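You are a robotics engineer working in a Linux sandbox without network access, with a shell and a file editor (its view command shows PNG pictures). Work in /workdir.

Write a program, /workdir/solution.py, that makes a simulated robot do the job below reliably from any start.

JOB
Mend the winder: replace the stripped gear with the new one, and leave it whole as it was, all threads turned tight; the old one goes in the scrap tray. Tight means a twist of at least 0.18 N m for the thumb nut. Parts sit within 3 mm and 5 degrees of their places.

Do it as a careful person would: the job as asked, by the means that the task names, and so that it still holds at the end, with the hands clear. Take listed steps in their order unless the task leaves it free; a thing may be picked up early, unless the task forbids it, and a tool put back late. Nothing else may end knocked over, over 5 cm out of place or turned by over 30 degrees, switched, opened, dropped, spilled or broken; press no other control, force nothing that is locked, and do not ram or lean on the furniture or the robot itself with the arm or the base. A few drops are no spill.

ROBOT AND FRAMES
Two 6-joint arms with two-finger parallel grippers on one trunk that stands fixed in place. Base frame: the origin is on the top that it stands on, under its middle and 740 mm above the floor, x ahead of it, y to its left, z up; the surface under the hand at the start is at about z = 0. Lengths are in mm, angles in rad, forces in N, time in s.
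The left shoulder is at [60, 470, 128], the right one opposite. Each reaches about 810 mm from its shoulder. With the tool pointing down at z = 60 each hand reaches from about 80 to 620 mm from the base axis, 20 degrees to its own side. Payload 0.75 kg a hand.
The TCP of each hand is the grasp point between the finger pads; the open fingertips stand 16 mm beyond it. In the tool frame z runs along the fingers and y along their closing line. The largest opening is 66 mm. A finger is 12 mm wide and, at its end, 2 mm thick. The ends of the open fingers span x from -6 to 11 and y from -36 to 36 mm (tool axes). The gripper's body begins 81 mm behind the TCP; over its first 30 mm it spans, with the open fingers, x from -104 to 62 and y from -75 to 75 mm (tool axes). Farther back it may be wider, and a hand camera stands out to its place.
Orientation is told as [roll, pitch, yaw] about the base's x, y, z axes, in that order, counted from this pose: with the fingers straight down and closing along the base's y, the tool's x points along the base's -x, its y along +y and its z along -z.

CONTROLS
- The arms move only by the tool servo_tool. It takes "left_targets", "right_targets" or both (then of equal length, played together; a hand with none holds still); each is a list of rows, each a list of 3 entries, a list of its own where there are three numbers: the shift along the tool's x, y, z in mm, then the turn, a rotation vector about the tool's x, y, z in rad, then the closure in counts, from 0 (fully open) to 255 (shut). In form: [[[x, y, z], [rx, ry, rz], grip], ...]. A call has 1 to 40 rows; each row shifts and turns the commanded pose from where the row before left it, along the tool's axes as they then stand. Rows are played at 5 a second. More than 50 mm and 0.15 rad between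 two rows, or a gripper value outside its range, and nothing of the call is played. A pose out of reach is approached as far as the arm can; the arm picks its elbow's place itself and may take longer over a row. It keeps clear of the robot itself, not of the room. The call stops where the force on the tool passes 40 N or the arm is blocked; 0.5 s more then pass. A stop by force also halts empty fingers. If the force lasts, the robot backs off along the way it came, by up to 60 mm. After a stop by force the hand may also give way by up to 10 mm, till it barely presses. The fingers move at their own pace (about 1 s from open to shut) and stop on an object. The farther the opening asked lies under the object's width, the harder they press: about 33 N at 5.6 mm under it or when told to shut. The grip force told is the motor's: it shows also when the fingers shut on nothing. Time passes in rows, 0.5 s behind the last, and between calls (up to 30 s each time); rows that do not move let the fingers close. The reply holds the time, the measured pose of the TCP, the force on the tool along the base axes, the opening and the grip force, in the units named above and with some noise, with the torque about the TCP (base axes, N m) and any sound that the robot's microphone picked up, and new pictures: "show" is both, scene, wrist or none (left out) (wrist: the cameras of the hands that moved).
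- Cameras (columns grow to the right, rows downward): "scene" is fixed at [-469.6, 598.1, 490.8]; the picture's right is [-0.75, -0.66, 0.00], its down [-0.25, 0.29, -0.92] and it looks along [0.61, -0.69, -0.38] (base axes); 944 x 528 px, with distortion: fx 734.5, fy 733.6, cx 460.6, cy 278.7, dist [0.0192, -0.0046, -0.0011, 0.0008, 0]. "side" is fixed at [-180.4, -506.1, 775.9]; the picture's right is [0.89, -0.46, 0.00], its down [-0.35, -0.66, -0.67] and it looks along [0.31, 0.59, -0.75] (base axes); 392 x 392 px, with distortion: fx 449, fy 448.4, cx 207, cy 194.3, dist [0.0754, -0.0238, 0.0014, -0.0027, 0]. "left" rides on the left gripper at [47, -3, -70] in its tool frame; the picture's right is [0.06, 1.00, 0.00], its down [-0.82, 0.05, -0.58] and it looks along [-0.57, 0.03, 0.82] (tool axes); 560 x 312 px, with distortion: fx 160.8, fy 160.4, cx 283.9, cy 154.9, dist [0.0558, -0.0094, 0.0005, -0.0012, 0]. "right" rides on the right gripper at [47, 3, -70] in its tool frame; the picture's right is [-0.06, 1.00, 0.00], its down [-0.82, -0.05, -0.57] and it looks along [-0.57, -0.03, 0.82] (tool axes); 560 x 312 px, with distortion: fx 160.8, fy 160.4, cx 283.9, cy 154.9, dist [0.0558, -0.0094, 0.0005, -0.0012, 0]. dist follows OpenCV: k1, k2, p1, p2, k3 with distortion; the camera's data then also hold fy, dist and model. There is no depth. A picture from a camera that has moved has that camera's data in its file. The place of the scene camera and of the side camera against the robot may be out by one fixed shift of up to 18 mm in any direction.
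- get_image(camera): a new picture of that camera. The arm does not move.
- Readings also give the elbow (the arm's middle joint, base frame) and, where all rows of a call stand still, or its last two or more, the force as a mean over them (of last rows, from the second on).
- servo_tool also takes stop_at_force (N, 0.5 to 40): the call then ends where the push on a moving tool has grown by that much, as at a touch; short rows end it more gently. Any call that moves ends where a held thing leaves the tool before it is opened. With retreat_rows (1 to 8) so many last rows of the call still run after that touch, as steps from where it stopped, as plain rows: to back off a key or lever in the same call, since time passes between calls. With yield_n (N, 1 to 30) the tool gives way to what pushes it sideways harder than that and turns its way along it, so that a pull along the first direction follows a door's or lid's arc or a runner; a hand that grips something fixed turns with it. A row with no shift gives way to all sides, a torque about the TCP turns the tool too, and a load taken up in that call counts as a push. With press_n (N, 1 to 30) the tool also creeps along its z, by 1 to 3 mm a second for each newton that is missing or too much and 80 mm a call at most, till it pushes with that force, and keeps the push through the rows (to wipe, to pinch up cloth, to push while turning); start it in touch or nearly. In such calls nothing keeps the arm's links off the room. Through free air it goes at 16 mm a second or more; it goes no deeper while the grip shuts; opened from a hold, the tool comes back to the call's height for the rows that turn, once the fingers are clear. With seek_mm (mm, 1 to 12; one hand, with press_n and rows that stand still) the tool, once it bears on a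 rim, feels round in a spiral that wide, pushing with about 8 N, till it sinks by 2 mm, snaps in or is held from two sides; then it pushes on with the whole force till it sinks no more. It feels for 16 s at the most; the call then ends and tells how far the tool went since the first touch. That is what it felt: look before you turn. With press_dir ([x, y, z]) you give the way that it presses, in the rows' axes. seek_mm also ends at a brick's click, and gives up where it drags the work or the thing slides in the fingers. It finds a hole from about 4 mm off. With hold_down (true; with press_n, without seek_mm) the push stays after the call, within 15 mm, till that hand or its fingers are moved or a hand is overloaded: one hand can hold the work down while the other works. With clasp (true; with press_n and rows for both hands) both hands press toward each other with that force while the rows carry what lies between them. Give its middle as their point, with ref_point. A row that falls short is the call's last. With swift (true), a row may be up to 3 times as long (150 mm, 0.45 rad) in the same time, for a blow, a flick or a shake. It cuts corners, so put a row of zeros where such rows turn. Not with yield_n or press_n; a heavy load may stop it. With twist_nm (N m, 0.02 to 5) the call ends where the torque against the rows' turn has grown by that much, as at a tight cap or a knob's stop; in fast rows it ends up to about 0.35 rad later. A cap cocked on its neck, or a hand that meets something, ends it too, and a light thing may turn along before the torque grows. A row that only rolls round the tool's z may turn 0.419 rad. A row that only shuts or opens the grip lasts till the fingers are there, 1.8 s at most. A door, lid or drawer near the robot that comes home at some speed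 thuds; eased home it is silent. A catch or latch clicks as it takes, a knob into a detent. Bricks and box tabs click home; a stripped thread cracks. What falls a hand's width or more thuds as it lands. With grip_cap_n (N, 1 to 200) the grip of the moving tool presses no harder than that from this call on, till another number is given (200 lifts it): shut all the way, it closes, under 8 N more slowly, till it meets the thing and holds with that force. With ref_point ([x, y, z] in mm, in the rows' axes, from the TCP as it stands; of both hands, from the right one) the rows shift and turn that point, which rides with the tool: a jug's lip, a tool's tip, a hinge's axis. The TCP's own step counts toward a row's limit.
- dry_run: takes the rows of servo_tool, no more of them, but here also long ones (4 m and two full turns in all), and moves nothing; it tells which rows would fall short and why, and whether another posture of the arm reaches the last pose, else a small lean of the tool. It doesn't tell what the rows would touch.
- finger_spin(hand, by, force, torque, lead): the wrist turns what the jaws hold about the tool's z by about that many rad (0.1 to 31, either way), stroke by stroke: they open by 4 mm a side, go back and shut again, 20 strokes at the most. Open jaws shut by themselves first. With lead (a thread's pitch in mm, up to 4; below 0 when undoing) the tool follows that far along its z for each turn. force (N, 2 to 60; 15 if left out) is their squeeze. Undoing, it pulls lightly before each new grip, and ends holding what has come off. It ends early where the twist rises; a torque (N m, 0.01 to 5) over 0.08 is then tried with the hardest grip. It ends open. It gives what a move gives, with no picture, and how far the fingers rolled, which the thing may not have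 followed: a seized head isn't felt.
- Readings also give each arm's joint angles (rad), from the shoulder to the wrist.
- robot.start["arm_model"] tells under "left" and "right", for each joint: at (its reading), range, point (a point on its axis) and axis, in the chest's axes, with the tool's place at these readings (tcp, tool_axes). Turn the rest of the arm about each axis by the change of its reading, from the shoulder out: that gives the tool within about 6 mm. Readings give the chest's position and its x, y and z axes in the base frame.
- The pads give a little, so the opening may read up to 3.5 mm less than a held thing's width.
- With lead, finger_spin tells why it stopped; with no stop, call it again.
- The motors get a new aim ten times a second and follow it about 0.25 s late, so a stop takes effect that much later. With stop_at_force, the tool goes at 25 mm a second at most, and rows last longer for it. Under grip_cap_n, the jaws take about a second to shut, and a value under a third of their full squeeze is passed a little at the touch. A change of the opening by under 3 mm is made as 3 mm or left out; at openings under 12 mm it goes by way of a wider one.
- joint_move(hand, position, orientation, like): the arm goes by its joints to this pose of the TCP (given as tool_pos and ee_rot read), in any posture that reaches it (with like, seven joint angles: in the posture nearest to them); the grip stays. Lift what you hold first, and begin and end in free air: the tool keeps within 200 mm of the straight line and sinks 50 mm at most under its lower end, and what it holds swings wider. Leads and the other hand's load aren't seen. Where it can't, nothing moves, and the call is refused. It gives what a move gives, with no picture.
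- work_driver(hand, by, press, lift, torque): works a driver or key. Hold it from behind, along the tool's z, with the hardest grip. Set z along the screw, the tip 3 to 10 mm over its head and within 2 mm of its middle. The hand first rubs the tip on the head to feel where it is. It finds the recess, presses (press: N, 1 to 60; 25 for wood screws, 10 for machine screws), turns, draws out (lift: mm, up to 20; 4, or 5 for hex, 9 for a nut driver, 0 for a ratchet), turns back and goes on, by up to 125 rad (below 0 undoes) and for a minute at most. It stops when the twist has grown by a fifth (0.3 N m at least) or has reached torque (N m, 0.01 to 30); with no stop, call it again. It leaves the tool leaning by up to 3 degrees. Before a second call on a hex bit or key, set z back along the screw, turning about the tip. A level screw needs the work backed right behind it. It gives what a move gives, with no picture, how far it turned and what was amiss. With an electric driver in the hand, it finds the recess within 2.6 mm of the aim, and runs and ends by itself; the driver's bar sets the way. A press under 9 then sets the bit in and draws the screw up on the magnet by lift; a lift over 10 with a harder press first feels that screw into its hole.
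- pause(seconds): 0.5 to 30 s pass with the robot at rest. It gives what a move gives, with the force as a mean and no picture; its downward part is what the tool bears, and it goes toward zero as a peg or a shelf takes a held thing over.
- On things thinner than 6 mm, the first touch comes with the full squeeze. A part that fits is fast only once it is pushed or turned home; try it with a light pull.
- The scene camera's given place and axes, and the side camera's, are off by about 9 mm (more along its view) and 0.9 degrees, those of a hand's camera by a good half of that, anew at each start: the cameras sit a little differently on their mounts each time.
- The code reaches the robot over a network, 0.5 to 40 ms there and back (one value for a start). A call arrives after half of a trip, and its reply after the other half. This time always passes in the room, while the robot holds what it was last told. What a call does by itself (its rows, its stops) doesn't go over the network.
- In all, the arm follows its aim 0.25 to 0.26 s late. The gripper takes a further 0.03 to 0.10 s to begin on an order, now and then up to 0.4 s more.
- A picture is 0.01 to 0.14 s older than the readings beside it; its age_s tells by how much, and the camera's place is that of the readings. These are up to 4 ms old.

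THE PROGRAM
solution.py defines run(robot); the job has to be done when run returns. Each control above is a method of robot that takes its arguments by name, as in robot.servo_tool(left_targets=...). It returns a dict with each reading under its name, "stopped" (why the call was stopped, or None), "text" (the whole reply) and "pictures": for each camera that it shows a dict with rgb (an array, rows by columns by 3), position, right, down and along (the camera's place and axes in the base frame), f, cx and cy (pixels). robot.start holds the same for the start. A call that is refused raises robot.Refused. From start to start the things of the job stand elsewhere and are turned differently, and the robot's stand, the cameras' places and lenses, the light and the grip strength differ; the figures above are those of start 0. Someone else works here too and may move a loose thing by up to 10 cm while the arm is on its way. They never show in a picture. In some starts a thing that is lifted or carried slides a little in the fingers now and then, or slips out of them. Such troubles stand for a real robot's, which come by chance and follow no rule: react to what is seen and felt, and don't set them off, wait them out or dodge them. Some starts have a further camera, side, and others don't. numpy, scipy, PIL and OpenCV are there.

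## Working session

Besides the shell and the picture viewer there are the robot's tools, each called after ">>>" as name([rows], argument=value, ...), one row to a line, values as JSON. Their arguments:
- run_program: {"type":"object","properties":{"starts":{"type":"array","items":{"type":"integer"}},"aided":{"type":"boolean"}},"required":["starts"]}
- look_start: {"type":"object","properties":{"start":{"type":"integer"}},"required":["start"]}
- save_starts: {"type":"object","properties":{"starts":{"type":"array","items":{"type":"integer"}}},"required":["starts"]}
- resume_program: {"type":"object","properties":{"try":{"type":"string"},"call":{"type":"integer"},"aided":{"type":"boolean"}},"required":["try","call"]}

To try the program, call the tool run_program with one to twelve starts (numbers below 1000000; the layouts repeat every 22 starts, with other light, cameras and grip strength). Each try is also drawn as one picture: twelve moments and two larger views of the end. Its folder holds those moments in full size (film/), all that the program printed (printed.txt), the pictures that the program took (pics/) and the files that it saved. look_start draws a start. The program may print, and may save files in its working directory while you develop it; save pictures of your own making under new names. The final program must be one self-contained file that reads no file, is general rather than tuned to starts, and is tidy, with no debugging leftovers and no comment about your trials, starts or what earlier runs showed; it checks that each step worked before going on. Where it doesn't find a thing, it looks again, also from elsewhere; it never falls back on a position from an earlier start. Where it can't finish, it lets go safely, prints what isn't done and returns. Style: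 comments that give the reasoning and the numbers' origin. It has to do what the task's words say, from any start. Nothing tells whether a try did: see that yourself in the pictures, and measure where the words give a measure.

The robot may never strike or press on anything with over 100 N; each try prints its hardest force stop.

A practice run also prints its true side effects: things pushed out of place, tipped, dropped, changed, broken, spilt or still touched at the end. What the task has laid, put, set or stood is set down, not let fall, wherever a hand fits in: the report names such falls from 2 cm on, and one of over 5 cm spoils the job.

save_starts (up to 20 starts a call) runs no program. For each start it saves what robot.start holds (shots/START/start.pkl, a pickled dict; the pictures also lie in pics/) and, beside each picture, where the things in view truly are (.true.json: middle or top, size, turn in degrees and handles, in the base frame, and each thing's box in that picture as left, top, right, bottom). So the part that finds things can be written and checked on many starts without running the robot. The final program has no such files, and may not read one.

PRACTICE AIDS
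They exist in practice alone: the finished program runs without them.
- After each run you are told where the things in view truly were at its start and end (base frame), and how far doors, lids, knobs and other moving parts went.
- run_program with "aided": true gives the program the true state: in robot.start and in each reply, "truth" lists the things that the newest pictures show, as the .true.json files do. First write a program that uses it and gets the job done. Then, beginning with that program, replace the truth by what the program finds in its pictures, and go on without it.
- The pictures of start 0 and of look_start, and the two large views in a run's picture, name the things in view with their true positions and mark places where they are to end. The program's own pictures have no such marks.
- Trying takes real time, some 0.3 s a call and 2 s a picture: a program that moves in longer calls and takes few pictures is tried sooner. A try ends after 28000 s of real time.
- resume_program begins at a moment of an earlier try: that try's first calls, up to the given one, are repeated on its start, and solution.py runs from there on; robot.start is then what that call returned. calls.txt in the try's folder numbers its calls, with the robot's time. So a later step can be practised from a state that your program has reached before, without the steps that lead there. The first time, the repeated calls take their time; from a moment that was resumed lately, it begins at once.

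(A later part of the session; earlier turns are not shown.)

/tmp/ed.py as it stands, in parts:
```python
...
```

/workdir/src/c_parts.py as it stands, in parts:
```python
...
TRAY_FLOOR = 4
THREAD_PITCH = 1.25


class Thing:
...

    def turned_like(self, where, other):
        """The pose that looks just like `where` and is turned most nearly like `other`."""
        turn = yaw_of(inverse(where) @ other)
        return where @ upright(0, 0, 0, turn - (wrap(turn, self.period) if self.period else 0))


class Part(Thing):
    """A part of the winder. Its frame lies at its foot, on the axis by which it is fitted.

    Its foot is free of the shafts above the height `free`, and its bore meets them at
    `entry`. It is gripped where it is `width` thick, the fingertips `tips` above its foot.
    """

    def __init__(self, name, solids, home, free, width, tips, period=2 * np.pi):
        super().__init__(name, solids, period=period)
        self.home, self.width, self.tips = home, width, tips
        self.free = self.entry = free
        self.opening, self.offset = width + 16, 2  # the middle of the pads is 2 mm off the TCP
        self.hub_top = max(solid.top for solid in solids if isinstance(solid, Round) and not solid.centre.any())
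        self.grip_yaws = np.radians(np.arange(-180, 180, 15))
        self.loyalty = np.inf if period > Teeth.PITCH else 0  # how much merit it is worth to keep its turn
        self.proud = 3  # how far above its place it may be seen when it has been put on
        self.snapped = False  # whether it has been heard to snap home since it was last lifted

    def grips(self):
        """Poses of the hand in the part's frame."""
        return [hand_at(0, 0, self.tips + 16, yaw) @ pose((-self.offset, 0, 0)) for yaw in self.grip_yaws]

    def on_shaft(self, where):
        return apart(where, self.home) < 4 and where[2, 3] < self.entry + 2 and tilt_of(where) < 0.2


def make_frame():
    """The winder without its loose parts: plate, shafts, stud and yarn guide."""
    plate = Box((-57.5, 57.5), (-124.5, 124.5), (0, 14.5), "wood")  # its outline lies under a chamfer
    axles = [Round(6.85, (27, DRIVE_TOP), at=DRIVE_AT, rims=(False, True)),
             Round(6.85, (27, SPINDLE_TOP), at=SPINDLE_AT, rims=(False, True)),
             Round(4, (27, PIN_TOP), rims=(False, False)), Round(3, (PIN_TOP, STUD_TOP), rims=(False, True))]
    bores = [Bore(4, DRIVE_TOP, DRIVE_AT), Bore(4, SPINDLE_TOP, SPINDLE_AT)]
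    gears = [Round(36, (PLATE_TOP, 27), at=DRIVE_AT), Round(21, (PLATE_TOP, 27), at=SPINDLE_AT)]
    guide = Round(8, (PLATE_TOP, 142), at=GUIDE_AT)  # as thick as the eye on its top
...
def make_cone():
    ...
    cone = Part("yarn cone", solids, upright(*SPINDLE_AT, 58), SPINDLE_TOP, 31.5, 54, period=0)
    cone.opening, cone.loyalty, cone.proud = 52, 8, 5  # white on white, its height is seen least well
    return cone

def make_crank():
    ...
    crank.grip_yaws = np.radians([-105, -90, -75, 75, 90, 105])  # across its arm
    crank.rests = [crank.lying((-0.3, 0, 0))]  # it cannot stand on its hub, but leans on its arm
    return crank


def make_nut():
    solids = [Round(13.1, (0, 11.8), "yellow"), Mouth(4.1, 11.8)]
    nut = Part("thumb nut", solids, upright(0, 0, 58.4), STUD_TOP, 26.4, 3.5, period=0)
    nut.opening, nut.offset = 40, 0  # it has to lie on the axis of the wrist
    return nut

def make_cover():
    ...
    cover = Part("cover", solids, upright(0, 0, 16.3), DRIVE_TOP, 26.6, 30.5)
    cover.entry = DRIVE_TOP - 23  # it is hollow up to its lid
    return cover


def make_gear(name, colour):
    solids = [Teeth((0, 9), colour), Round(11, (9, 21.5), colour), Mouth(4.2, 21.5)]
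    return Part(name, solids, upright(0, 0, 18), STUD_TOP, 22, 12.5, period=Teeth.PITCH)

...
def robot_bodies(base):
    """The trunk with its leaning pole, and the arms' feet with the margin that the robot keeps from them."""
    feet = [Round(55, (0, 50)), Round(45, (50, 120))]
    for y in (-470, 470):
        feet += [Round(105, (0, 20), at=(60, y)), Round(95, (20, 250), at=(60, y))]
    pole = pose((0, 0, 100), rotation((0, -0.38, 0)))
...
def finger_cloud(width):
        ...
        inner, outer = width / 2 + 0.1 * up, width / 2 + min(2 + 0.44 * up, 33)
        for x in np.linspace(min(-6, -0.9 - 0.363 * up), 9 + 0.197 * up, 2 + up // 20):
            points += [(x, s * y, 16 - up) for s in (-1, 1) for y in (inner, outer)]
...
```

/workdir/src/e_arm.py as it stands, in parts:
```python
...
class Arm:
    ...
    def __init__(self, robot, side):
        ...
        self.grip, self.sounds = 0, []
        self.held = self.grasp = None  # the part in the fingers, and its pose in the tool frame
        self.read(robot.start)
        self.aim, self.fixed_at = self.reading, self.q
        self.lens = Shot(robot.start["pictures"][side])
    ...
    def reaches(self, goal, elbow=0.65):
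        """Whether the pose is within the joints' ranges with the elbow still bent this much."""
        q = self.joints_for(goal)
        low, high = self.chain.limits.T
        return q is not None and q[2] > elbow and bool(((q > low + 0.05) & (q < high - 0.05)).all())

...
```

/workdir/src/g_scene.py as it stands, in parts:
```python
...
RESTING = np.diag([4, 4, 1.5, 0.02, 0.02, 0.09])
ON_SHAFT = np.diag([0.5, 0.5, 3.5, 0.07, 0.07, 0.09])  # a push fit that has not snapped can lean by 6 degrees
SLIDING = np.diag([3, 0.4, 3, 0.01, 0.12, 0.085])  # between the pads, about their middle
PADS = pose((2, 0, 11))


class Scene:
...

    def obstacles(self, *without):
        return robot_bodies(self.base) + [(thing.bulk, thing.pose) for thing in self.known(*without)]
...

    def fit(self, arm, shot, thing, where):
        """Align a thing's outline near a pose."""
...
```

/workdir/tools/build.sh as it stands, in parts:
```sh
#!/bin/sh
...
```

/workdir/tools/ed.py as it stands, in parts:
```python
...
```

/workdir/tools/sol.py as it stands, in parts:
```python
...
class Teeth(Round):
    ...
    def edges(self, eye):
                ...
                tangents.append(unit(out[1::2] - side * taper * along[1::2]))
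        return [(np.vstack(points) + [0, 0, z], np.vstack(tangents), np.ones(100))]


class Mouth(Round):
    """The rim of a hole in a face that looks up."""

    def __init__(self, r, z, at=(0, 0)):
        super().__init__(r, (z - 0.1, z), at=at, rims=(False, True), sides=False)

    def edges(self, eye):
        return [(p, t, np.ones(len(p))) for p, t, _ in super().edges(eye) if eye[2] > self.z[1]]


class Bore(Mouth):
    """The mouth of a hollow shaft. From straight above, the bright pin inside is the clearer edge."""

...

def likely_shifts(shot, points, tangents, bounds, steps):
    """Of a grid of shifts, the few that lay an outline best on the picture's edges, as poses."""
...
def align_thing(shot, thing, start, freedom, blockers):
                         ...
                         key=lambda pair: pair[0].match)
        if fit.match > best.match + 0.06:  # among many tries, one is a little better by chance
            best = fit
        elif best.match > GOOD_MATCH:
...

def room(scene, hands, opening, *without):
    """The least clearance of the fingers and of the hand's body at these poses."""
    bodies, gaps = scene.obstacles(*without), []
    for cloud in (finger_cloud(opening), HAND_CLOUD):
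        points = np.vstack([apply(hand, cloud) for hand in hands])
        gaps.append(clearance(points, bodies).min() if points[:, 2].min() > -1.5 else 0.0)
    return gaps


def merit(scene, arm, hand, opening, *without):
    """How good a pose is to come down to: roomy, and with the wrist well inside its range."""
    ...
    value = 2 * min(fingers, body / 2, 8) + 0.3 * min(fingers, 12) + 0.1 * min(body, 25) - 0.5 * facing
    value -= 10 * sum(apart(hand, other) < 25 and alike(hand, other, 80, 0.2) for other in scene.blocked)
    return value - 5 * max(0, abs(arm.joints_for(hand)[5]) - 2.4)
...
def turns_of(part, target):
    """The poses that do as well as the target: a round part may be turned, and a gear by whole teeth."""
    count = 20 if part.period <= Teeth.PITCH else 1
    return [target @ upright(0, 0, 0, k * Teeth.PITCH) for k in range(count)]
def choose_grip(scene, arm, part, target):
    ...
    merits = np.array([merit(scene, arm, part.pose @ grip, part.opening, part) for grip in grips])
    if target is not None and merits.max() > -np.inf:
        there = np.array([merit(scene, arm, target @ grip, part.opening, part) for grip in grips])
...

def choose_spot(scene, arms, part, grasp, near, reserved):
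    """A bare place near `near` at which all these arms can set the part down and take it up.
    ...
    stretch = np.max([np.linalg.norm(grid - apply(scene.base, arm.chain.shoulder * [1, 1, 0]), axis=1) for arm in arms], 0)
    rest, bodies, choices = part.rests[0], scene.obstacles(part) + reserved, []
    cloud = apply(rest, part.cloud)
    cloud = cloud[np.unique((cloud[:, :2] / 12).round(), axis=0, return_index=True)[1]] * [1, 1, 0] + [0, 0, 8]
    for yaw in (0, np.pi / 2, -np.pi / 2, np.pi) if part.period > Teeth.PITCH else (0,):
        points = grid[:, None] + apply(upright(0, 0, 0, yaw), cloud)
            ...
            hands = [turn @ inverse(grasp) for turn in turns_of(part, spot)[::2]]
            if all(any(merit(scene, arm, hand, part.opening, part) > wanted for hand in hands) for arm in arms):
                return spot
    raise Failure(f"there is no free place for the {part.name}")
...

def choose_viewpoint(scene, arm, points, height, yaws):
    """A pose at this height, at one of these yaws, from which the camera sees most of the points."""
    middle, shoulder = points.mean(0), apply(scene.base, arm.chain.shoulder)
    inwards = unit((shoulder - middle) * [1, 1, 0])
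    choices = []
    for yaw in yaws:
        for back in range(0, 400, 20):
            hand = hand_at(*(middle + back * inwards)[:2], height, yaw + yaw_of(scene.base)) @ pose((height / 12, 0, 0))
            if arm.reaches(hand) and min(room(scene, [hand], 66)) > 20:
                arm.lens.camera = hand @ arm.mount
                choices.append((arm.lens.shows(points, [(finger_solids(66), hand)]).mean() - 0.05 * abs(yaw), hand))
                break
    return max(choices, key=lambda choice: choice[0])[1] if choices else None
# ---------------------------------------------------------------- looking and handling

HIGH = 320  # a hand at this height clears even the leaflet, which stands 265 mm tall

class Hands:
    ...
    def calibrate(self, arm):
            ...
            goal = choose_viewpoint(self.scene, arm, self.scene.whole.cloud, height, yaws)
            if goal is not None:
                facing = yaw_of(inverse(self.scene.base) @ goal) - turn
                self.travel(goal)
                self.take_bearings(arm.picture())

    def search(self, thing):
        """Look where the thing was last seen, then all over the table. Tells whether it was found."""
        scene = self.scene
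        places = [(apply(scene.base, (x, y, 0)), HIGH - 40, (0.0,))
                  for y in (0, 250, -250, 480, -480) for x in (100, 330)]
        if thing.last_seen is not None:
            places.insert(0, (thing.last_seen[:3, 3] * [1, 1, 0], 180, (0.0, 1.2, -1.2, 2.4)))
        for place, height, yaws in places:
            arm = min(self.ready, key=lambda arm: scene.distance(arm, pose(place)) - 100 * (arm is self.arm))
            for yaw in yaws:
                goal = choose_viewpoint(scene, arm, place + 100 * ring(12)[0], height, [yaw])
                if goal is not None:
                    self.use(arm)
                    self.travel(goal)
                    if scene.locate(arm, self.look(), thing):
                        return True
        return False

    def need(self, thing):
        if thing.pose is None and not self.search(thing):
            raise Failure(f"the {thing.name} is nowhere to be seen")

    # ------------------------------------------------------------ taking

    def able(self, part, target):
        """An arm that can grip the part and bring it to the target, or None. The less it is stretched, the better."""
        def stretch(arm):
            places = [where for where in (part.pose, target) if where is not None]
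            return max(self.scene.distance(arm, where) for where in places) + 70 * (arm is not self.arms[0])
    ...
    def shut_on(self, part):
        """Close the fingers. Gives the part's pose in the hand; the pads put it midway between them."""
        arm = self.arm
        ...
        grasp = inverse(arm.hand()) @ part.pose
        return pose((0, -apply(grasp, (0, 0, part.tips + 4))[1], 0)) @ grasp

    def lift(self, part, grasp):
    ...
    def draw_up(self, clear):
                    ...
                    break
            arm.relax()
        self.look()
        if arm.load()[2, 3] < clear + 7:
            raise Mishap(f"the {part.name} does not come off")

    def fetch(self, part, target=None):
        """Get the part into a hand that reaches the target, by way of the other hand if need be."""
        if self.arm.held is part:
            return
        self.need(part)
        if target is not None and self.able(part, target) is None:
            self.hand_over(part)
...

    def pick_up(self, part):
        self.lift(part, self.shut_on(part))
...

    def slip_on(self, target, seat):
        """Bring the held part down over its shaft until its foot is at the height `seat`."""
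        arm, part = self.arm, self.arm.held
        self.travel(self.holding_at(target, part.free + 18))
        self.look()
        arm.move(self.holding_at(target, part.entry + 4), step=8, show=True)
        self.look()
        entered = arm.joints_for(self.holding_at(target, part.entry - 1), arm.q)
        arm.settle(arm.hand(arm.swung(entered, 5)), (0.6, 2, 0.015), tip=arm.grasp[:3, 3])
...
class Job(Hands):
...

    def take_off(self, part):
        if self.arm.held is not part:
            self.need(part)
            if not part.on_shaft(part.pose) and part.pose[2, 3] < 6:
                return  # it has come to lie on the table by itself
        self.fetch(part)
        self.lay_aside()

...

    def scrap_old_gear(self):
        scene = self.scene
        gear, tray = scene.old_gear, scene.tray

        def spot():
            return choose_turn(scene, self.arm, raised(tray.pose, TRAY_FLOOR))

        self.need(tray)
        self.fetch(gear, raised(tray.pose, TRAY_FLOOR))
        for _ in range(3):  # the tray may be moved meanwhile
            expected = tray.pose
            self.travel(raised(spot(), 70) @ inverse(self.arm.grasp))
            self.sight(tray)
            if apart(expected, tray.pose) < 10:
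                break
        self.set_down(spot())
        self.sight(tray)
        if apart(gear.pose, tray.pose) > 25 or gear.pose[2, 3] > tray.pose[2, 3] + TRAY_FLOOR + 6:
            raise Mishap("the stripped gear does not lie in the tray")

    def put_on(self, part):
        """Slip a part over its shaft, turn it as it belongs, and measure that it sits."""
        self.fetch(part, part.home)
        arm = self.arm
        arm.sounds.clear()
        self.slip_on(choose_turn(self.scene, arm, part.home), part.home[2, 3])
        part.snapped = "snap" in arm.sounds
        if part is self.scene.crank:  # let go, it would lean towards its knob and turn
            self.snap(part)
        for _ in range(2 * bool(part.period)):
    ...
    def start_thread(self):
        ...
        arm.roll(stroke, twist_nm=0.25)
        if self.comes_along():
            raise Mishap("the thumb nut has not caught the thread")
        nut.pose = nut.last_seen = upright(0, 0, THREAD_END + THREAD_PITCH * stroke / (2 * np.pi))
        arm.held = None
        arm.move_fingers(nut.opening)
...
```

```bash
cd /workdir/tools; python3 - <<'E'
from ed import *
# ---- shapes
between('b_shapes','class Mouth(Round):','class Bore','''class Mouth(Round):
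    """The rim of a hole in a face that looks up (way 1) or down (way -1)."""

    def __init__(self, r, z, at=(0, 0), way=1):
        super().__init__(r, sorted((z - 0.1 * way, z)), at=at, rims=(way < 0, way > 0), sides=False)
        self.way = way

    def edges(self, eye):
        return [(p, t, np.ones(len(p))) for p, t, _ in super().edges(eye) if (eye[2] - self.top) * self.way > 0]


''')
sub('b_shapes','''        return [(np.vstack(points) + [0, 0, z], np.vstack(tangents), np.ones(100))]
''','''        return [(np.vstack(points) + [0, 0, z], np.vstack(tangents), np.ones(100))]

    def cloud(self):
        return Round(27.5, self.z).cloud()
''')
# ---- parts
between('c_parts','    def turned_like','def make_frame','''    def turned_like(self, where, other):
        """The pose that looks just like `where` and is turned most nearly like `other`."""
        turn = yaw_of(inverse(where) @ other)
        return where @ upright(0, 0, 0, turn - (wrap(turn, self.period) if self.period else 0))

    def seen_at(self, where):
        self.pose = self.last_seen = where


class Part(Thing):
    """A part of the winder. Its frame lies at its foot, on the axis by which it is fitted.

    Its foot is free of the shafts above the height `free`, and its bore meets them at
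    `entry`. It is gripped where it is `width` thick, the fingertips `tips` above its foot.
    """

    def __init__(self, name, solids, home, free, width, tips, period=2 * np.pi):
        super().__init__(name, solids, period=period)
        self.home, self.tips = home, tips
        self.free = self.entry = free
        self.waists = [((0, 0, tips + 4), width)] * 2  # the round places by which it is held, upright and fallen
        self.play = 16  # of the open fingers round it
        self.offset = 2  # the middle of the pads is 2 mm off the TCP
        self.leeway = (7, 7, 0.2)  # how far it may slide in the fingers: across them, along them, and in angle
        self.hub_top = max(solid.top for solid in solids if isinstance(solid, Round) and not solid.centre.any())
        self.grip_yaws = np.radians(np.arange(-180, 180, 15))
        self.loyalty = np.inf if period > Teeth.PITCH else 0  # how much merit it is worth to keep its turn
        self.proud = 3  # how far above its place it may be seen when it has been put on
        self.snapped = False  # whether it has been heard to snap home since it was last lifted
        self.fallen = False

    @property
    def waist(self):
        return self.waists[self.fallen][0]

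    @property
    def width(self):
        return self.waists[self.fallen][1]

    @property
    def opening(self):
        return min(self.width + self.play, 66)

    def may_fall(self, waist, width, *turns):
        """Note the other ways in which it can lie, and where it is gripped then."""
        self.waists[1] = (waist, width)
        self.rests += [self.lying(turn) for turn in turns]

    def seen_at(self, where):
        super().seen_at(where)
        self.fallen = bool(where[2, :3] @ self.rests[0][2, :3] < np.cos(0.45))

    def grips(self):
        """Poses of the hand in the part's frame."""
        if self.fallen:
            return list(self.leaning_grips())
        return [hand_at(0, 0, self.tips + 16, yaw) @ pose((-self.offset, 0, 0)) for yaw in self.grip_yaws]

    def leaning_grips(self):
        """Grips on the fallen part: the closing line level, the hand leaning with its camera on top."""
        x, y, z = self.pose[:3, 2]
        floor = apply(self.pose, self.cloud)[:, 2].min()
        yaws = np.arctan2(y, x) + np.arange(0, 2 * np.pi, np.pi / 6 if abs(z) > 0.97 else np.pi)
        for yaw, lean in itertools.product(yaws, np.radians([0, 15, 30, 38, 45, 52])):
            hand = hand_at(*apply(self.pose, self.waist), yaw) @ twist([0, 0, 0, 0, lean, 0]) @ inverse(PADS)
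            lowest = apply(hand, finger_cloud(0))[:, 2].min()
            yield inverse(self.pose) @ raised(hand, max(0, floor + 1 - lowest))

    def well_held(self, grasp):
        x, _, z = apply(grasp, (0, 0, self.tips)) - (self.offset, 0, 16)
        return not self.fallen and bool((np.abs([x, z, np.pi - tilt_of(grasp)]) < self.leeway).all())

    def on_shaft(self, where):
        return apart(where, self.home) < 4 and where[2, 3] < self.entry + 2 and tilt_of(where) < 0.2


''')
sub('c_parts','''THREAD_PITCH = 1.25
''','''THREAD_PITCH = 1.25
PADS = pose((2, 0, 11))  # where the pads bear, in the tool frame
''')
sub('g_scene','PADS = pose((2, 0, 11))\n','')
sub('c_parts','''    cone.opening, cone.loyalty, cone.proud = 52, 8, 5  # white on white, its height is seen least well
''','''    cone.play, cone.loyalty, cone.proud = 20, 8, 5  # white on white, its height is seen least well
    cone.may_fall((0, 0, 56), 31.5, (0.73, 0, 0), (1.76, 0, 0))  # on its flange, and its foot or its top
''')
sub('c_parts','''leans on its arm
''','''leans on its arm
    crank.may_fall((0, 45, 33), 18.5, (0, 1.57, 0), (0, -1.57, 0), (2.64, 0, 0))
''')
sub('c_parts','Mouth(4.1, 11.8)]','Mouth(4.1, 11.8), Mouth(4.1, 0, way=-1)]')
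sub('c_parts','''    nut.opening, nut.offset = 40, 0  # it has to lie on the axis of the wrist
''','''    nut.play, nut.offset, nut.leeway = 14, 0, (2.2, 4, 0.1)  # it has to lie on the axis of the wrist
    nut.may_fall((0, 0, 5.9), 26.4, (1.57, 0, 0))  # upside down it looks no different
''')
sub('c_parts','''hollow up to its lid
''','''hollow up to its lid
    cover.may_fall((0, 0, 36), 26.6, (0, 1.57, 0), (0, -1.57, 0))
''')
sub('c_parts','''Mouth(4.2, 21.5)]
    return Part(name, solids, upright(0, 0, 18), STUD_TOP, 22, 12.5, period=Teeth.PITCH)''','''Mouth(4.2, 21.5), Mouth(4.2, 0, way=-1)]
    gear = Part(name, solids, upright(0, 0, 18), STUD_TOP, 22, 12.5, period=Teeth.PITCH)
    gear.may_fall((0, 0, 4.5), 54, (1.57, 0, 0), (2.5, 0, 0), (np.pi, 0, 0))
    return gear''')
sub('c_parts','Round(95, (20, 250), at=(60, y))','Round(95, (20, 450), at=(60, y))')
sub('c_parts','"""The trunk with its leaning pole, and the arms\' feet with the margin that the robot keeps from them."""','"""The trunk with its leaning pole, and round each arm\'s foot the column where its hand cannot go."""')
sub('c_parts','np.linspace(min(-6, -0.9 - 0.363 * up), 9 + 0.197 * up, 2 + up // 20)','np.linspace(-2 - 0.363 * up, 10 + 0.197 * up, 2 + up // 20)')
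# ---- arm
sub('e_arm','''        """Whether the pose is within the joints' ranges with the elbow still bent this much."""''','''        """Whether the pose is within the joints' ranges, with the wrist not straight and the elbow bent this much."""''')
sub('e_arm','''        return q is not None and q[2] > elbow and bool(((q > low + 0.05) & (q < high - 0.05)).all())''','''        return q is not None and q[2] > elbow and q[4] > 0.35 and abs(q[3]) < 1.8 \\
            and bool(((q > low + 0.05) & (q < high - 0.05)).all())''')
sub('e_arm','''its pose in the tool frame
''','''its pose in the tool frame
        self.slid = False  # whether that part sits too badly to be fitted
''')
# ---- scene
sub('g_scene','''ON_SHAFT =''','''TUMBLED = np.diag([4, 4, 4, 0.15, 0.15, 0.15])
ON_SHAFT =''')
between('g_scene','    def fit(self',None,'''    def fit(self, arm, shot, thing, where, freedom=RESTING):
        """Align a thing's outline near a pose."""
        level = upright(*where[:2, 3], self.floor_at(where[:3, 3], thing), yaw_of(where)) @ thing.rests[0]
        if isinstance(thing, Part) and thing.on_shaft(where):
            where, freedom = upright(*thing.home[:2, 3], where[2, 3], yaw_of(where)), ON_SHAFT
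        else:
            where = level if alike(where, level, 8, 0.1) else where  # lest errors add up from look to look
            freedom = carried(freedom, pose(axes=where[:3, :3]))
        fit = align_thing(shot, thing, where, freedom, self.blockers(arm, thing))
        sunk = -apply(fit.pose, thing.cloud)[:, 2].min()  # one camera tells the distance least well
        fit.pose = raised(fit.pose, max(0, sunk - 1.2))
        return fit

    def locate(self, arm, shot, thing):
        """Measure a thing where it is thought to be, or else anywhere in the shot. Tells whether it shows."""
        fits = [] if thing.pose is None else [self.fit(arm, shot, thing, thing.pose)]
        if not any(fit.match > SURE_MATCH for fit in fits):
            fits += [self.fit(arm, shot, thing, where) for where in self.find(arm, shot, thing)]
        best = best_of(fits)
        if best and best.match < SURE_MATCH and isinstance(thing, Part):  # it may lean on something
            best = preferred(best, self.fit(arm, shot, thing, best.pose, TUMBLED))
        if best is None or best.match < GOOD_MATCH:
            return False
        thing.seen_at(best.pose if thing.pose is None else thing.turned_like(best.pose, thing.pose))
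        return True

    def check_grasp(self, arm, shot):
        """Measure how the held part sits in the fingers; it may have slid."""
        part, load = arm.held, arm.load()

        def fit_with(freedom):
            return align_thing(shot, part, load, carried(freedom, inverse(PADS) @ arm.grasp),
                               [(finger_solids(arm.width), arm.hand())])

        fit = fit_with(SLIDING)
        if fit.match < SURE_MATCH:
            fit = preferred(fit, fit_with(2.5 * SLIDING))
        elif tilt_of(inverse(load) @ fit.pose) * part.radius < 1:  # so slight a lean cannot be told from a shift
            fit = fit_with(SLIDING * [1, 1, 1, 1, 0.02, 1])
        if fit.match > GOOD_MATCH:
            arm.grasp = inverse(arm.hand()) @ part.turned_like(fit.pose, load)
        arm.slid = fit.match < GOOD_MATCH or not part.well_held(arm.grasp)


''')
sub('d_vision','''def likely_shifts''','''def preferred(first, other):
    """The first fit, unless the other is clearly better: among many tries, one is a little better by chance."""
    return other if other.match > first.match + 0.06 else first


def likely_shifts''')
sub('d_vision','''        if fit.match > best.match + 0.06:  # among many tries, one is a little better by chance
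            best = fit''','''        if preferred(best, fit) is fit:
            best = fit''')
# ---- plan
between('h_plan','def room(','def merit','''def room(scene, hands, opening, *without):
    """The least clearance of the fingers, which may come down to the table, and of the hand's body."""
    bodies = scene.obstacles(*without)
    fingers, body = (np.vstack([apply(hand, cloud) for hand in hands]) for cloud in (finger_cloud(opening), HAND_CLOUD))
    return (clearance(fingers, bodies).min() * (fingers[:, 2].min() > -1.5),
            min(clearance(body, bodies).min(), 3 * (body[:, 2].min() - 4)))


''')
sub('h_plan','count = 20 if part.period <= Teeth.PITCH else 1','count = 20 if part.period <= Teeth.PITCH and not part.fallen else 1')
sub('h_plan','''    if target is not None and merits.max() > -np.inf:''','''    merits -= [40 * (np.pi - tilt_of(grip)) for grip in grips]  # a fallen part is best taken from its top's side
    if target is not None and merits.max() > -np.inf:''')
sub('h_plan','''def choose_spot(''','''def best_rest(part, grasp):
    """The held part on a level floor, as nearly upright as the hand allows: its body must stay above that floor."""
    if not part.fallen:
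        return part.rests[0]
    rests = [part.lying(rotvec(DOWN @ rotation((0, lean, 0)) @ grasp[:3, :3])) for lean in np.radians(range(-65, 66, 5))]
    return max(rests, key=lambda rest: (apply(rest @ inverse(grasp), HAND_CLOUD)[:, 2].min() > 6
                                        and apply(rest @ inverse(grasp), finger_cloud(0))[:, 2].min() > -1,
                                        rest[2, :3] @ part.rests[0][2, :3]))


def choose_spot(''')
sub('h_plan','rest, bodies, choices = part.rests[0],','rest, bodies, choices = best_rest(part, grasp),')
sub('h_plan','''    for yaw in (0, np.pi / 2, -np.pi / 2, np.pi) if part.period > Teeth.PITCH else (0,):''','''    for yaw in (0, np.pi / 2, -np.pi / 2, np.pi) if part.period > Teeth.PITCH or part.fallen else (0,):''')
sub('h_plan','''            if all(any(merit(scene, arm, hand, part.opening, part) > wanted for hand in hands) for arm in arms):
                return spot''','''            if part.fallen and not arms[0].reaches(hands[0] @ pose(axes=hands[0][:3, :3].T @ HALF_TURN @ hands[0][:3, :3])):
                continue  # the next grip may have to lean the other way
            if all(any(merit(scene, arm, hand, part.opening, part) > wanted for hand in hands) for arm in arms):
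                return spot''')
between('h_plan','def choose_viewpoint',None,'''def choose_viewpoint(scene, arm, points, height, yaws):
    """A pose at this height, at one of these yaws, from which the camera sees most of the points."""
    middle, shoulder = points.mean(0), apply(scene.base, arm.chain.shoulder)
    inwards = unit((shoulder - middle) * [1, 1, 0])
    choices = []
    for yaw in yaws:
        for back in sorted(range(-200, 400, 20), key=abs):
            hand = hand_at(*(middle + back * inwards)[:2], height, yaw + yaw_of(scene.base)) @ pose((height / 12, 0, 0))
            if arm.reaches(hand) and min(room(scene, [hand], 66)) > 20 and not scene.was_blocked(hand):
                arm.lens.camera = hand @ arm.mount
                choices.append((arm.lens.shows(points, [(finger_solids(66), hand)]).mean() - 0.05 * abs(yaw), hand))
                break
    return max(choices, key=lambda choice: choice[0])[1] if choices else None


''')
sub('h_plan','value -= 10 * sum(apart(hand, other) < 25 and alike(hand, other, 80, 0.2) for other in scene.blocked)','value -= 10 * scene.was_blocked(hand)')
sub('g_scene','''    def obstacles(''','''    def was_blocked(self, hand):
        """How often the hand has failed to get to about this pose."""
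        return sum(apart(hand, other) < 25 and alike(hand, other, 80, 0.2) for other in self.blocked)

    def obstacles(''')
E
grep -n "HALF_TURN" ../src/*
```

```text
../src/h_plan.py:97:            if part.fallen and not arms[0].reaches(hands[0] @ pose(axes=hands[0][:3, :3].T @ HALF_TURN @ hands[0][:3, :3])):
```

```bash
cd /workdir/tools; python3 - <<'E'
from ed import *
sub('h_plan',"hands[0] @ pose(axes=hands[0][:3, :3].T @ HALF_TURN @ hands[0][:3, :3])","pose(hands[0][:3, 3], rotation((0, 0, np.pi)) @ hands[0][:3, :3])")
between('i_job','    def search(','    def need(','''    def search(self, thing):
        """Look where the thing was last seen, then all over the table. Tells whether it was found."""
        scene = self.scene
        if self.arm.held:
            self.lay_aside()
        places = [(apply(scene.base, (x, y, 0)), HIGH - 40, (0.0,))
                  for y in (0, 250, -250, 480, -480) for x in (100, 330)]
        if thing.last_seen is not None:
            places.insert(0, (thing.last_seen[:3, 3] * [1, 1, 0], 170, (0.0, 1.2, -1.2, 2.4)))
        for place, height, yaws in places:
            arm = min(self.ready, key=lambda arm: scene.distance(arm, pose(place)) - 100 * (arm is self.arm))
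            for yaw in yaws:
                goal = choose_viewpoint(scene, arm, place + 100 * ring(12)[0], height, [yaw])
                if goal is not None and self.visit(arm, goal) and scene.locate(arm, self.look(), thing):
                    return True
        return False

    def visit(self, arm, viewpoint):
        """Take an arm to a viewpoint. Tells whether it got there; if not, there are others."""
        try:
            self.use(arm)
            self.travel(viewpoint)
        except Mishap:
            self.recover()
            return False
        return True

''')
sub('i_job','''            if goal is not None:
                facing = yaw_of(inverse(self.scene.base) @ goal) - turn
                self.travel(goal)
''','''            if goal is not None and self.visit(arm, goal):
                facing = yaw_of(inverse(self.scene.base) @ goal) - turn
''')
sub('i_job','''        """Close the fingers. Gives the part's pose in the hand; the pads put it midway between them."""''','''        """Close the fingers. Gives the part's pose in the hand; the pads put it square and midway between them."""''')
sub('i_job','''        return pose((0, -apply(grasp, (0, 0, part.tips + 4))[1], 0)) @ grasp
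''','''        squared = pose(axes=rotation(np.cross(grasp[:3, 2], grasp[:3, 2] * [1, 0, 1])) @ grasp[:3, :3])
        return pose(apply(grasp, part.waist) * [1, 0, 1] - apply(squared, part.waist)) @ squared
''')
between('i_job','    def fetch(','    def pick_up','''    def tend(self, part):
        """See to it that a part is either well held, or known to stand upright.

        The hand can lean by about 45 degrees either way before its body meets the
        table, so each time that a fallen part is taken up it gains a quarter turn.
        """
        for _ in range(6):
            if self.arm.held is part:
                if not self.arm.slid:
                    return
                self.lay_aside()
            self.need(part)
            if not part.fallen:
                return
            self.approach(part)
            self.pick_up(part)
        raise Mishap(f"the {part.name} does not stay upright")

    def fetch(self, part, target=None):
        """Get the part into a hand that reaches the target, by way of the other hand if need be."""
        self.tend(part)
        if self.arm.held is part:
            return
        if target is not None and self.able(part, target) is None:
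            self.hand_over(part)
        self.approach(part, target)
        self.pick_up(part)

''')
sub('i_job','''        arm.relax()
        part.pose = part.last_seen = arm.load()
        arm.held = None
        arm.move_fingers(part.opening)
        arm.move(backed(arm.hand(), HOVER), step=15, show=True)
        self.sight(part)
''','''        arm.relax()
        opening, leaning = part.opening, part.fallen
        part.seen_at(arm.load())
        arm.held = None
        arm.move_fingers(opening)
        arm.move(backed(arm.hand(), HOVER), step=15, show=not leaning)
        if leaning:  # the camera is underneath and sees little, and the part may have toppled
            self.search(part)
        else:
            self.sight(part)
''')
sub('i_job','''        self.travel(self.holding_at(target, part.free + 18))
        self.look()
        arm.move(self.holding_at(target, part.entry + 4), step=8, show=True)
        self.look()
''','''        self.travel(self.holding_at(target, part.free + 18))
        self.check_hold()
        arm.move(self.holding_at(target, part.entry + 4), step=8, show=True)
        self.check_hold()
''')
sub('i_job','''    def slip_on(''','''    def check_hold(self):
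        self.look()
        if self.arm.slid:
            raise Mishap(f"the {self.arm.held.name} has slid in the fingers")

    def slip_on(''')
between('j_steps','    def take_off(','    def pick_up','''    def take_off(self, part):
        self.tend(part)
        if self.arm.held is part or part.pose[2, 3] > 8:  # else it has come to stand on the table already
            self.fetch(part)
            self.lay_aside()

''')
between('j_steps','    def scrap_old_gear(','    def put_on','''    def scrap_old_gear(self):
        scene = self.scene
        gear, tray = scene.old_gear, scene.tray

        def spot():
            return choose_turn(scene, self.arm, raised(tray.pose, TRAY_FLOOR))

        def scrapped():
            points = apply(inverse(tray.pose) @ gear.pose, gear.cloud)
            return (tray.solids[0].distance(points * [1, 1, 0]) < 2).all() and points[:, 2].min() < TRAY_FLOOR + 6

        self.need(tray)
        if self.arm.held is not gear:
            self.need(gear)
            if scrapped():
                return
        self.fetch(gear, raised(tray.pose, TRAY_FLOOR))
        for _ in range(3):  # the tray may be moved meanwhile
            expected = tray.pose
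            self.travel(raised(spot(), 70) @ inverse(self.arm.grasp))
            self.sight(tray)
            if apart(expected, tray.pose) < 10:
                break
        self.set_down(spot())
        self.sight(tray)
        if not scrapped():
            raise Mishap("the stripped gear does not lie in the tray")

''')
sub('j_steps','''        if self.comes_along():
            raise Mishap("the thumb nut has not caught the thread")
        nut.pose = nut.last_seen = upright(0, 0, THREAD_END + THREAD_PITCH * stroke / (2 * np.pi))
''','''        sunk = arm.load()[2, 3] < THREAD_END - 3
        if self.comes_along():
            if sunk:  # centred and still free: it has landed upside down after a fall, which does not show
                self.draw_up(nut.free)
                self.lay_aside()
                nut.seen_at(nut.pose @ nut.lying((np.pi, 0, 0)))
            raise Mishap("the thumb nut has not caught the thread")
        nut.seen_at(upright(0, 0, THREAD_END + THREAD_PITCH * stroke / (2 * np.pi)))
''')
sub('j_steps','for tries in range(7):','for tries in range(10):')
E
cd ..; tools/build.sh /tmp/e0.py; cd tools; python3 refit.py "yarn cone" 022_start1 022_start19 | cut -c1-150; python3 refit.py "new gear" 022_start1 022_start4| cut -c1-150; grep -l "has moved" ../runs/022*/trace.txt
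```

```text
rt1 17 H 0.81/149 [  0.1 -44.3  81.5] yaw -0.1 tilt 0.2 [  0. -44. 122.] 0.0 0 0.0s
rt1 20 H 0.80/151 [113.1 -58.1  14.7] yaw 0.2 tilt 1.4 [114. -59.  55.] 0.0 2 0.0s
rt1 21 H 0.82/150 [113.3 -59.3   9.6] yaw -17.9 tilt 0.8 [114. -60.  50.] -18.0 1 0.0s
rt1 29 - 0.72/180 [113.  -61.5   0.5] yaw -18.2 tilt 0.1 [113. -61.  41.] -18.0 0 0.2s
rt1 322 - 0.75/182 [114.8 -61.    0.9] yaw -18.2 tilt 0.3 [113. -61.  41.] -18.0 0 0.0s
rt1 323 - 0.78/171 [113.6 -61.    0.2] yaw -18.2 tilt 0.4 [113. -61.  41.] -18.0 0 0.0s
rt1 324 - 0.77/166 [113.4 -60.7   0.5] yaw -17.6 tilt 0.3 [113. -61.  41.] -18.0 0 0.0s
rt1 329 H 0.78/151 [112.2 -58.8  12.5] yaw -18.0 tilt 0.9 [112. -60.  52.] -18.0 1 0.0s
rt1 330 H 0.83/149 [  1.  -43.9  85.4] yaw -0.5 tilt 0.7 [  0. -44. 126.] 0.0 1 0.0s
rt1 331 H 0.82/150 [  0.1 -45.   73.4] yaw -0.1 tilt 0.0 [  0. -45. 114.] 0.0 0 0.0s
rt1 340 - 0.74/181 [  0.2 -45.5  59.3] yaw -1.1 tilt 0.5 [  0. -46. 100.] 0.0 0 0.0s
rt1 354 - 0.82/180 [  0.2 -45.1  58.2] yaw -0.1 tilt 0.1 [  0. -45.  99.] 0.0 0 0.0s
t19 21 H 0.70/152 [  0.5 -45.3  81.2] yaw -0.2 tilt 0.2 [  0. -45. 122.] 0.0 0 0.1s
t19 22 H 0.67/153 [118.8 -54.6  18. ] yaw -71.9 tilt 0.2 [119. -55.  58.] -72.0 0 0.1s
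t19 28 - 0.67/180 [118.7 -54.    0.8] yaw -72.0 tilt 0.1 [118. -54.  41.] -72.0 0 0.2s
rt1 166 - 0.74/169 [-159.9 -137.7    4.7] yaw 6.2 tilt 0.8 [-154. -138.   11.] 115.0 0 0.1s
rt1 167 - 0.36/157 [-159.7 -138.1    1.4] yaw 8.0 tilt 0.4 [-154. -138.   11.] 115.0 0 0.4s
rt1 170 - 0.77/169 [-155.  -139.9    4.5] yaw 7.3 tilt 0.9 [-154. -138.   11.] 115.0 0 0.0s
rt1 171 - 0.77/154 [-154.2 -140.     5.6] yaw 7.3 tilt 0.4 [-154. -138.   11.] 115.0 0 0.1s
rt1 172 - 0.77/141 [-153.1 -140.6    4.6] yaw 7.2 tilt 0.8 [-154. -138.   11.] 115.0 0 0.1s
rt1 177 H 0.81/106 [-153.3 -139.4   15.2] yaw 7.0 tilt 1.6 [-154. -137.   21.] 115.0 1 0.0s
rt1 178 H 0.83/106 [-2.   6.2 82.7] yaw 89.7 tilt 1.2 [-3.  5. 93.] -163.0 1 0.0s
rt1 179 H 0.84/106 [ 0.9 -2.3 72.6] yaw 90.0 tilt 0.2 [ 0. -3. 83.] -162.0 0 0.0s
rt1 190 H 0.75/105 [ 0.3 -0.4 18.2] yaw 99.1 tilt 0.7 [ 0.  0. 29.] -171.0 0 0.1s
rt1 192 H 0.77/105 [ 0.3  0.1 17.9] yaw 88.4 tilt 1.1 [ 0.  0. 29.] -163.0 0 0.0s
rt1 196 - 0.84/146 [ 0.1 -0.5 19.3] yaw 90.4 tilt 0.9 [ 0.  0. 29.] -162.0 0 0.0s
rt4 12 - 0.93/169 [  51.8 -279.2   -0.6] yaw -6.6 tilt 0.3 [  52. -278.   11.] 48.0 0 0.0s
rt4 13 - 0.96/155 [  51.6 -279.    -0.4] yaw -6.6 tilt 0.3 [  52. -278.   11.] 48.0 0 0.0s
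rt4 14 - 0.92/143 [  51.8 -278.8   -0.6] yaw -6.5 tilt 0.2 [  52. -278.   11.] 48.0 0 0.0s
rt4 22 H 0.89/109 [  52.4 -278.3   12.1] yaw -6.2 tilt 0.1 [  52. -277.   24.] 48.0 0 0.0s
rt4 23 H 0.89/109 [ -36.9 -195.3   17.1] yaw -0.1 tilt 0.1 [ -37. -194.   28.] 54.0 0 0.0s
rt4 31 - 0.95/168 [ -37.1 -192.3    0.7] yaw 0.1 tilt 0.2 [ -37. -191.   11.] 54.0 0 0.0s
rt4 139 - 0.94/168 [ -37.  -191.3   -0.1] yaw 0.0 tilt 0.2 [ -37. -191.   11.] 54.0 0 0.0s
rt4 140 - 0.88/152 [ -36.8 -191.4   -0.6] yaw 0.1 tilt 0.2 [ -37. -191.   11.] 54.0 0 0.0s
rt4 142 - 0.85/142 [ -36.8 -191.3   -0.5] yaw -0.0 tilt 0.1 [ -37. -191.   11.] 54.0 0 0.0s
rt4 148 H 0.92/110 [ -36.5 -191.4    9.3] yaw -0.0 tilt 0.4 [ -36. -191.   21.] 54.0 0 0.0s
rt4 149 H 0.87/110 [ 0.6  0.6 87.7] yaw 50.4 tilt 0.4 [ 1.  0. 99.] 104.0 0 0.0s
rt4 150 H 0.89/110 [ 1.3 -0.5 72.8] yaw 53.8 tilt 0.3 [ 1. -1. 84.] 108.0 0 0.0s
rt4 177 H 0.74/110 [-0.3 -0.6 18. ] yaw 53.4 tilt 0.1 [ 0.  0. 29.] 108.0 0 0.0s
rt4 180 - 0.88/146 [-0.3 -0.6 18.1] yaw 53.5 tilt 1.1 [ 0.  0. 29.] 108.0 0 0.0s
../runs/022_start1/trace.txt
../runs/022_start29/trace.txt
```

```bash
cd /workdir/tools; W=190 ./tr.sh 022_start1 165 178; grep -B8 "has moved" ../runs/022_start29/trace.txt | cut -c1-190; python3 show.py 022_start1 "[166,167,170,172]" 2 1.5
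```

```text
[165] fix l True 0.75/42 hand [2. 293.2 87.5] yaw -0.07 moved [0.1 -0.1 0.1] 0.0deg
[165] track scrap tray True 0.77/79 [-0.2 291. 0.8] yaw -179.8 tilt 1.4 | TRUE [-5. 290. 11.] yaw 0 tilt 0 z [0.0, 22.0]
[165] ===== fitting the new gear t=350
[166] move 1 miss [-0.3 1.6 -6.1] hand [-151.2 -134.9 77.7] yaw 0.12 w 38.2 F [-2.2 21. -3.] Tz -0.02
[166] fix l True 0.61/113 hand [-155.6 -134.2 85.] yaw 0.10 moved [-4.4 0.7 7.3] 1.8deg
[166] track new gear True 0.76/169 [-160. -137.7 4.9] yaw 6.2 tilt 1.0 | TRUE [-154. -138. 11.] yaw 115 tilt 0 z [0.0, 22.0]
[167] move 1 miss [-0.2 0.5 -3.6] hand [-157.4 -136.7 47.8] yaw 0.11 w 38.2 F [1.7 -4.5 5.2] Tz -0.04
[167] fix l True 0.84/111 hand [-152. -139. 47.] yaw 0.14 moved [5.4 -2.3 -0.8] 1.7deg
[167] find new gear [('0.65', [-152.0, -139.0, 0.0], 0), ('0.45', [-8.0, -91.0, 16.0], 0)]
[167] track new gear True 0.39/148 0.77/149 [-153.7 -139.9 5.2] yaw 7.7 tilt 1.3 | TRUE [-154. -138. 11.] yaw 115 tilt 0 z [0.0, 22.0]
[167] PRINT While fitting the new gear: the new gear has moved.
[168] sync hand [-152.3 -138.2 44.2] yaw 0.14 w 38.2 F [0.9 2.3 3.1] Tz -0.04
[169] move 1 miss [-0.3 -1.2 -8.5] hand [-152.5 -139.4 90.7] yaw 0.14 w 38.2 F [-1. 1. -8.2] Tz 0.00
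[169] fix l True 0.83/152 hand [-152.1 -139.4 89.7] yaw 0.14 moved [0.4 0. -1.] 0.4deg
[170] move 1 miss [-0.5 0.2 -9.3] hand [-150.3 -139.6 79.3] yaw -0.12 w 38.2 F [2. -23.4 0.] Tz 0.05
[170] fix l True 0.59/78 hand [-150.5 -140. 79.6] yaw -0.13 moved [-0.2 -0.4 0.3] 0.2deg
[170] track new gear True 0.82/169 [-155.6 -139.9 6.3] yaw 7.4 tilt 1.6 | TRUE [-154. -138. 11.] yaw 115 tilt 0 z [0.0, 22.0]
[171] move 1 miss [0.1 -0.1 1.4] hand [-152.3 -140.1 54.1] yaw -0.13 w 38.2 F [1.6 -4.1 5.9] Tz 0.01
[171] fix l True 0.73/75 hand [-152.5 -140.1 54.] yaw -0.14 moved [-0.2 -0.1 -0.2] 0.2deg
[171] track new gear True 0.78/152 [-154.8 -140. 7.] yaw 7.3 tilt 0.9 | TRUE [-154. -138. 11.] yaw 115 tilt 0 z [0.0, 22.0]
[171] settle 0.8 hand [-152.5 -140.1 54.] yaw -0.14 w 38.2 F [1.6 -4.1 5.9] Tz 0.01
[172] move 1 miss [0.6 -0.3 0.6] hand [-151.8 -140.5 36.1] yaw -0.14 w 38.2 F [1. -4.3 5.] Tz 0.01
[172] fix l True 0.67/75 hand [-151.8 -140.9 35.9] yaw -0.14 moved [0. -0.4 -0.2] 0.1deg
[172] track new gear True 0.79/141 [-153.7 -140.5 5.7] yaw 7.3 tilt 1.2 | TRUE [-154. -138. 11.] yaw 115 tilt 0 z [0.0, 22.0]
[175] settle 0.8 hand [-151.1 -140.4 33.4] yaw -0.14 w 38.2 F [2.5 -12. 2.1] Tz 0.05
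[176] fingers 0 gf 32.7 hand [-151.5 -140. 32.5] yaw -0.14 w 20.2 F [1.7 -12.1 2.6] Tz 0.02
[177] move 1 miss [0. 0. -5.5] hand [-151.5 -140. 42.9] yaw -0.14 w 20.2 F [1. -6.6 -6.1] Tz 0.01 load [-153.7 -139.5 16.2]
[177] fix l True 0.66/64 hand [-151.6 -139.9 42.9] yaw -0.14 moved [-0.1 0.1 -0.] 0.1deg
[177] grasp new gear 0.81 in hand [1.2 -0. 27.7] lean [-0.4 0.3] w 20.2 load [-153.3 -139.4 15.2] yaw 7.0 tilt 1.6 | TRUE [-154. -137. 21.] yaw 115 tilt 1 z [10.0, 32.0]
[178] move 3 miss [0.4 -0.2 0.8] hand [0.8 0.8 114.5] yaw 1.31 w 20.2 F [-8.7 13.7 -4.1] Tz -0.06 load [0.6 -0.4 86.8]
[178] fix l True 0.52/109 hand [-2.1 7.5 109.8] yaw 1.31 moved [-2.9 6.7 -4.7] 1.0deg
[178] grasp new gear 0.83 in hand [1.5 -0. 27.1] lean [-0.1 0.3] w 20.2 load [-2. 6.2 82.7] yaw 89.7 tilt 1.2 | TRUE [-3. 5. 93.] yaw -163 tilt 1 z [82.0, 105.0]
[299]   track crank True 0.87/156 [-0.3 60.2 64.5] yaw -0.3 tilt 0.6 | TRUE [ 0. 81. 88.] yaw 0 tilt 0 z [64.0, 111.0]
[299] ===== fitting the yarn cone t=521
[300] move 1 miss [-1.  -0.2 -1.6] hand [-129.1 -134.5  122.3] yaw -0.00 w 52.4 F [-2.8 14.9 -3.3] Tz 0.04
[300] fix l True 0.90/139 hand [-129.3 -134.7  122.9] yaw -0.00 moved [-0.2 -0.3  0.6] 0.1deg
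[300]   track yarn cone True 0.82/184 [-130.3 -133.5   -1.1] yaw -0.2 tilt 0.4 | TRUE [-130. -134.   41.] yaw 0 tilt 0 z [0.0, 81.0]
[301] move 1 miss [ 0.9 -0.6  0.8] hand [-127.2 -134.6   87.7] yaw -0.00 w 52.4 F [ 0.1 -1.7  6.1] Tz 0.04
[301] fix l True 0.84/123 hand [-130.3 -133.2   93.7] yaw -0.01 moved [-3.1  1.4  6. ] 1.7deg
[301]   track yarn cone True 0.83/174 [-134.1 -134.2    4. ] yaw -0.2 tilt 1.4 | TRUE [-130. -134.   41.] yaw 0 tilt 0 z [0.0, 81.0]
[301] PRINT While fitting the yarn cone: the yarn cone has moved.
```

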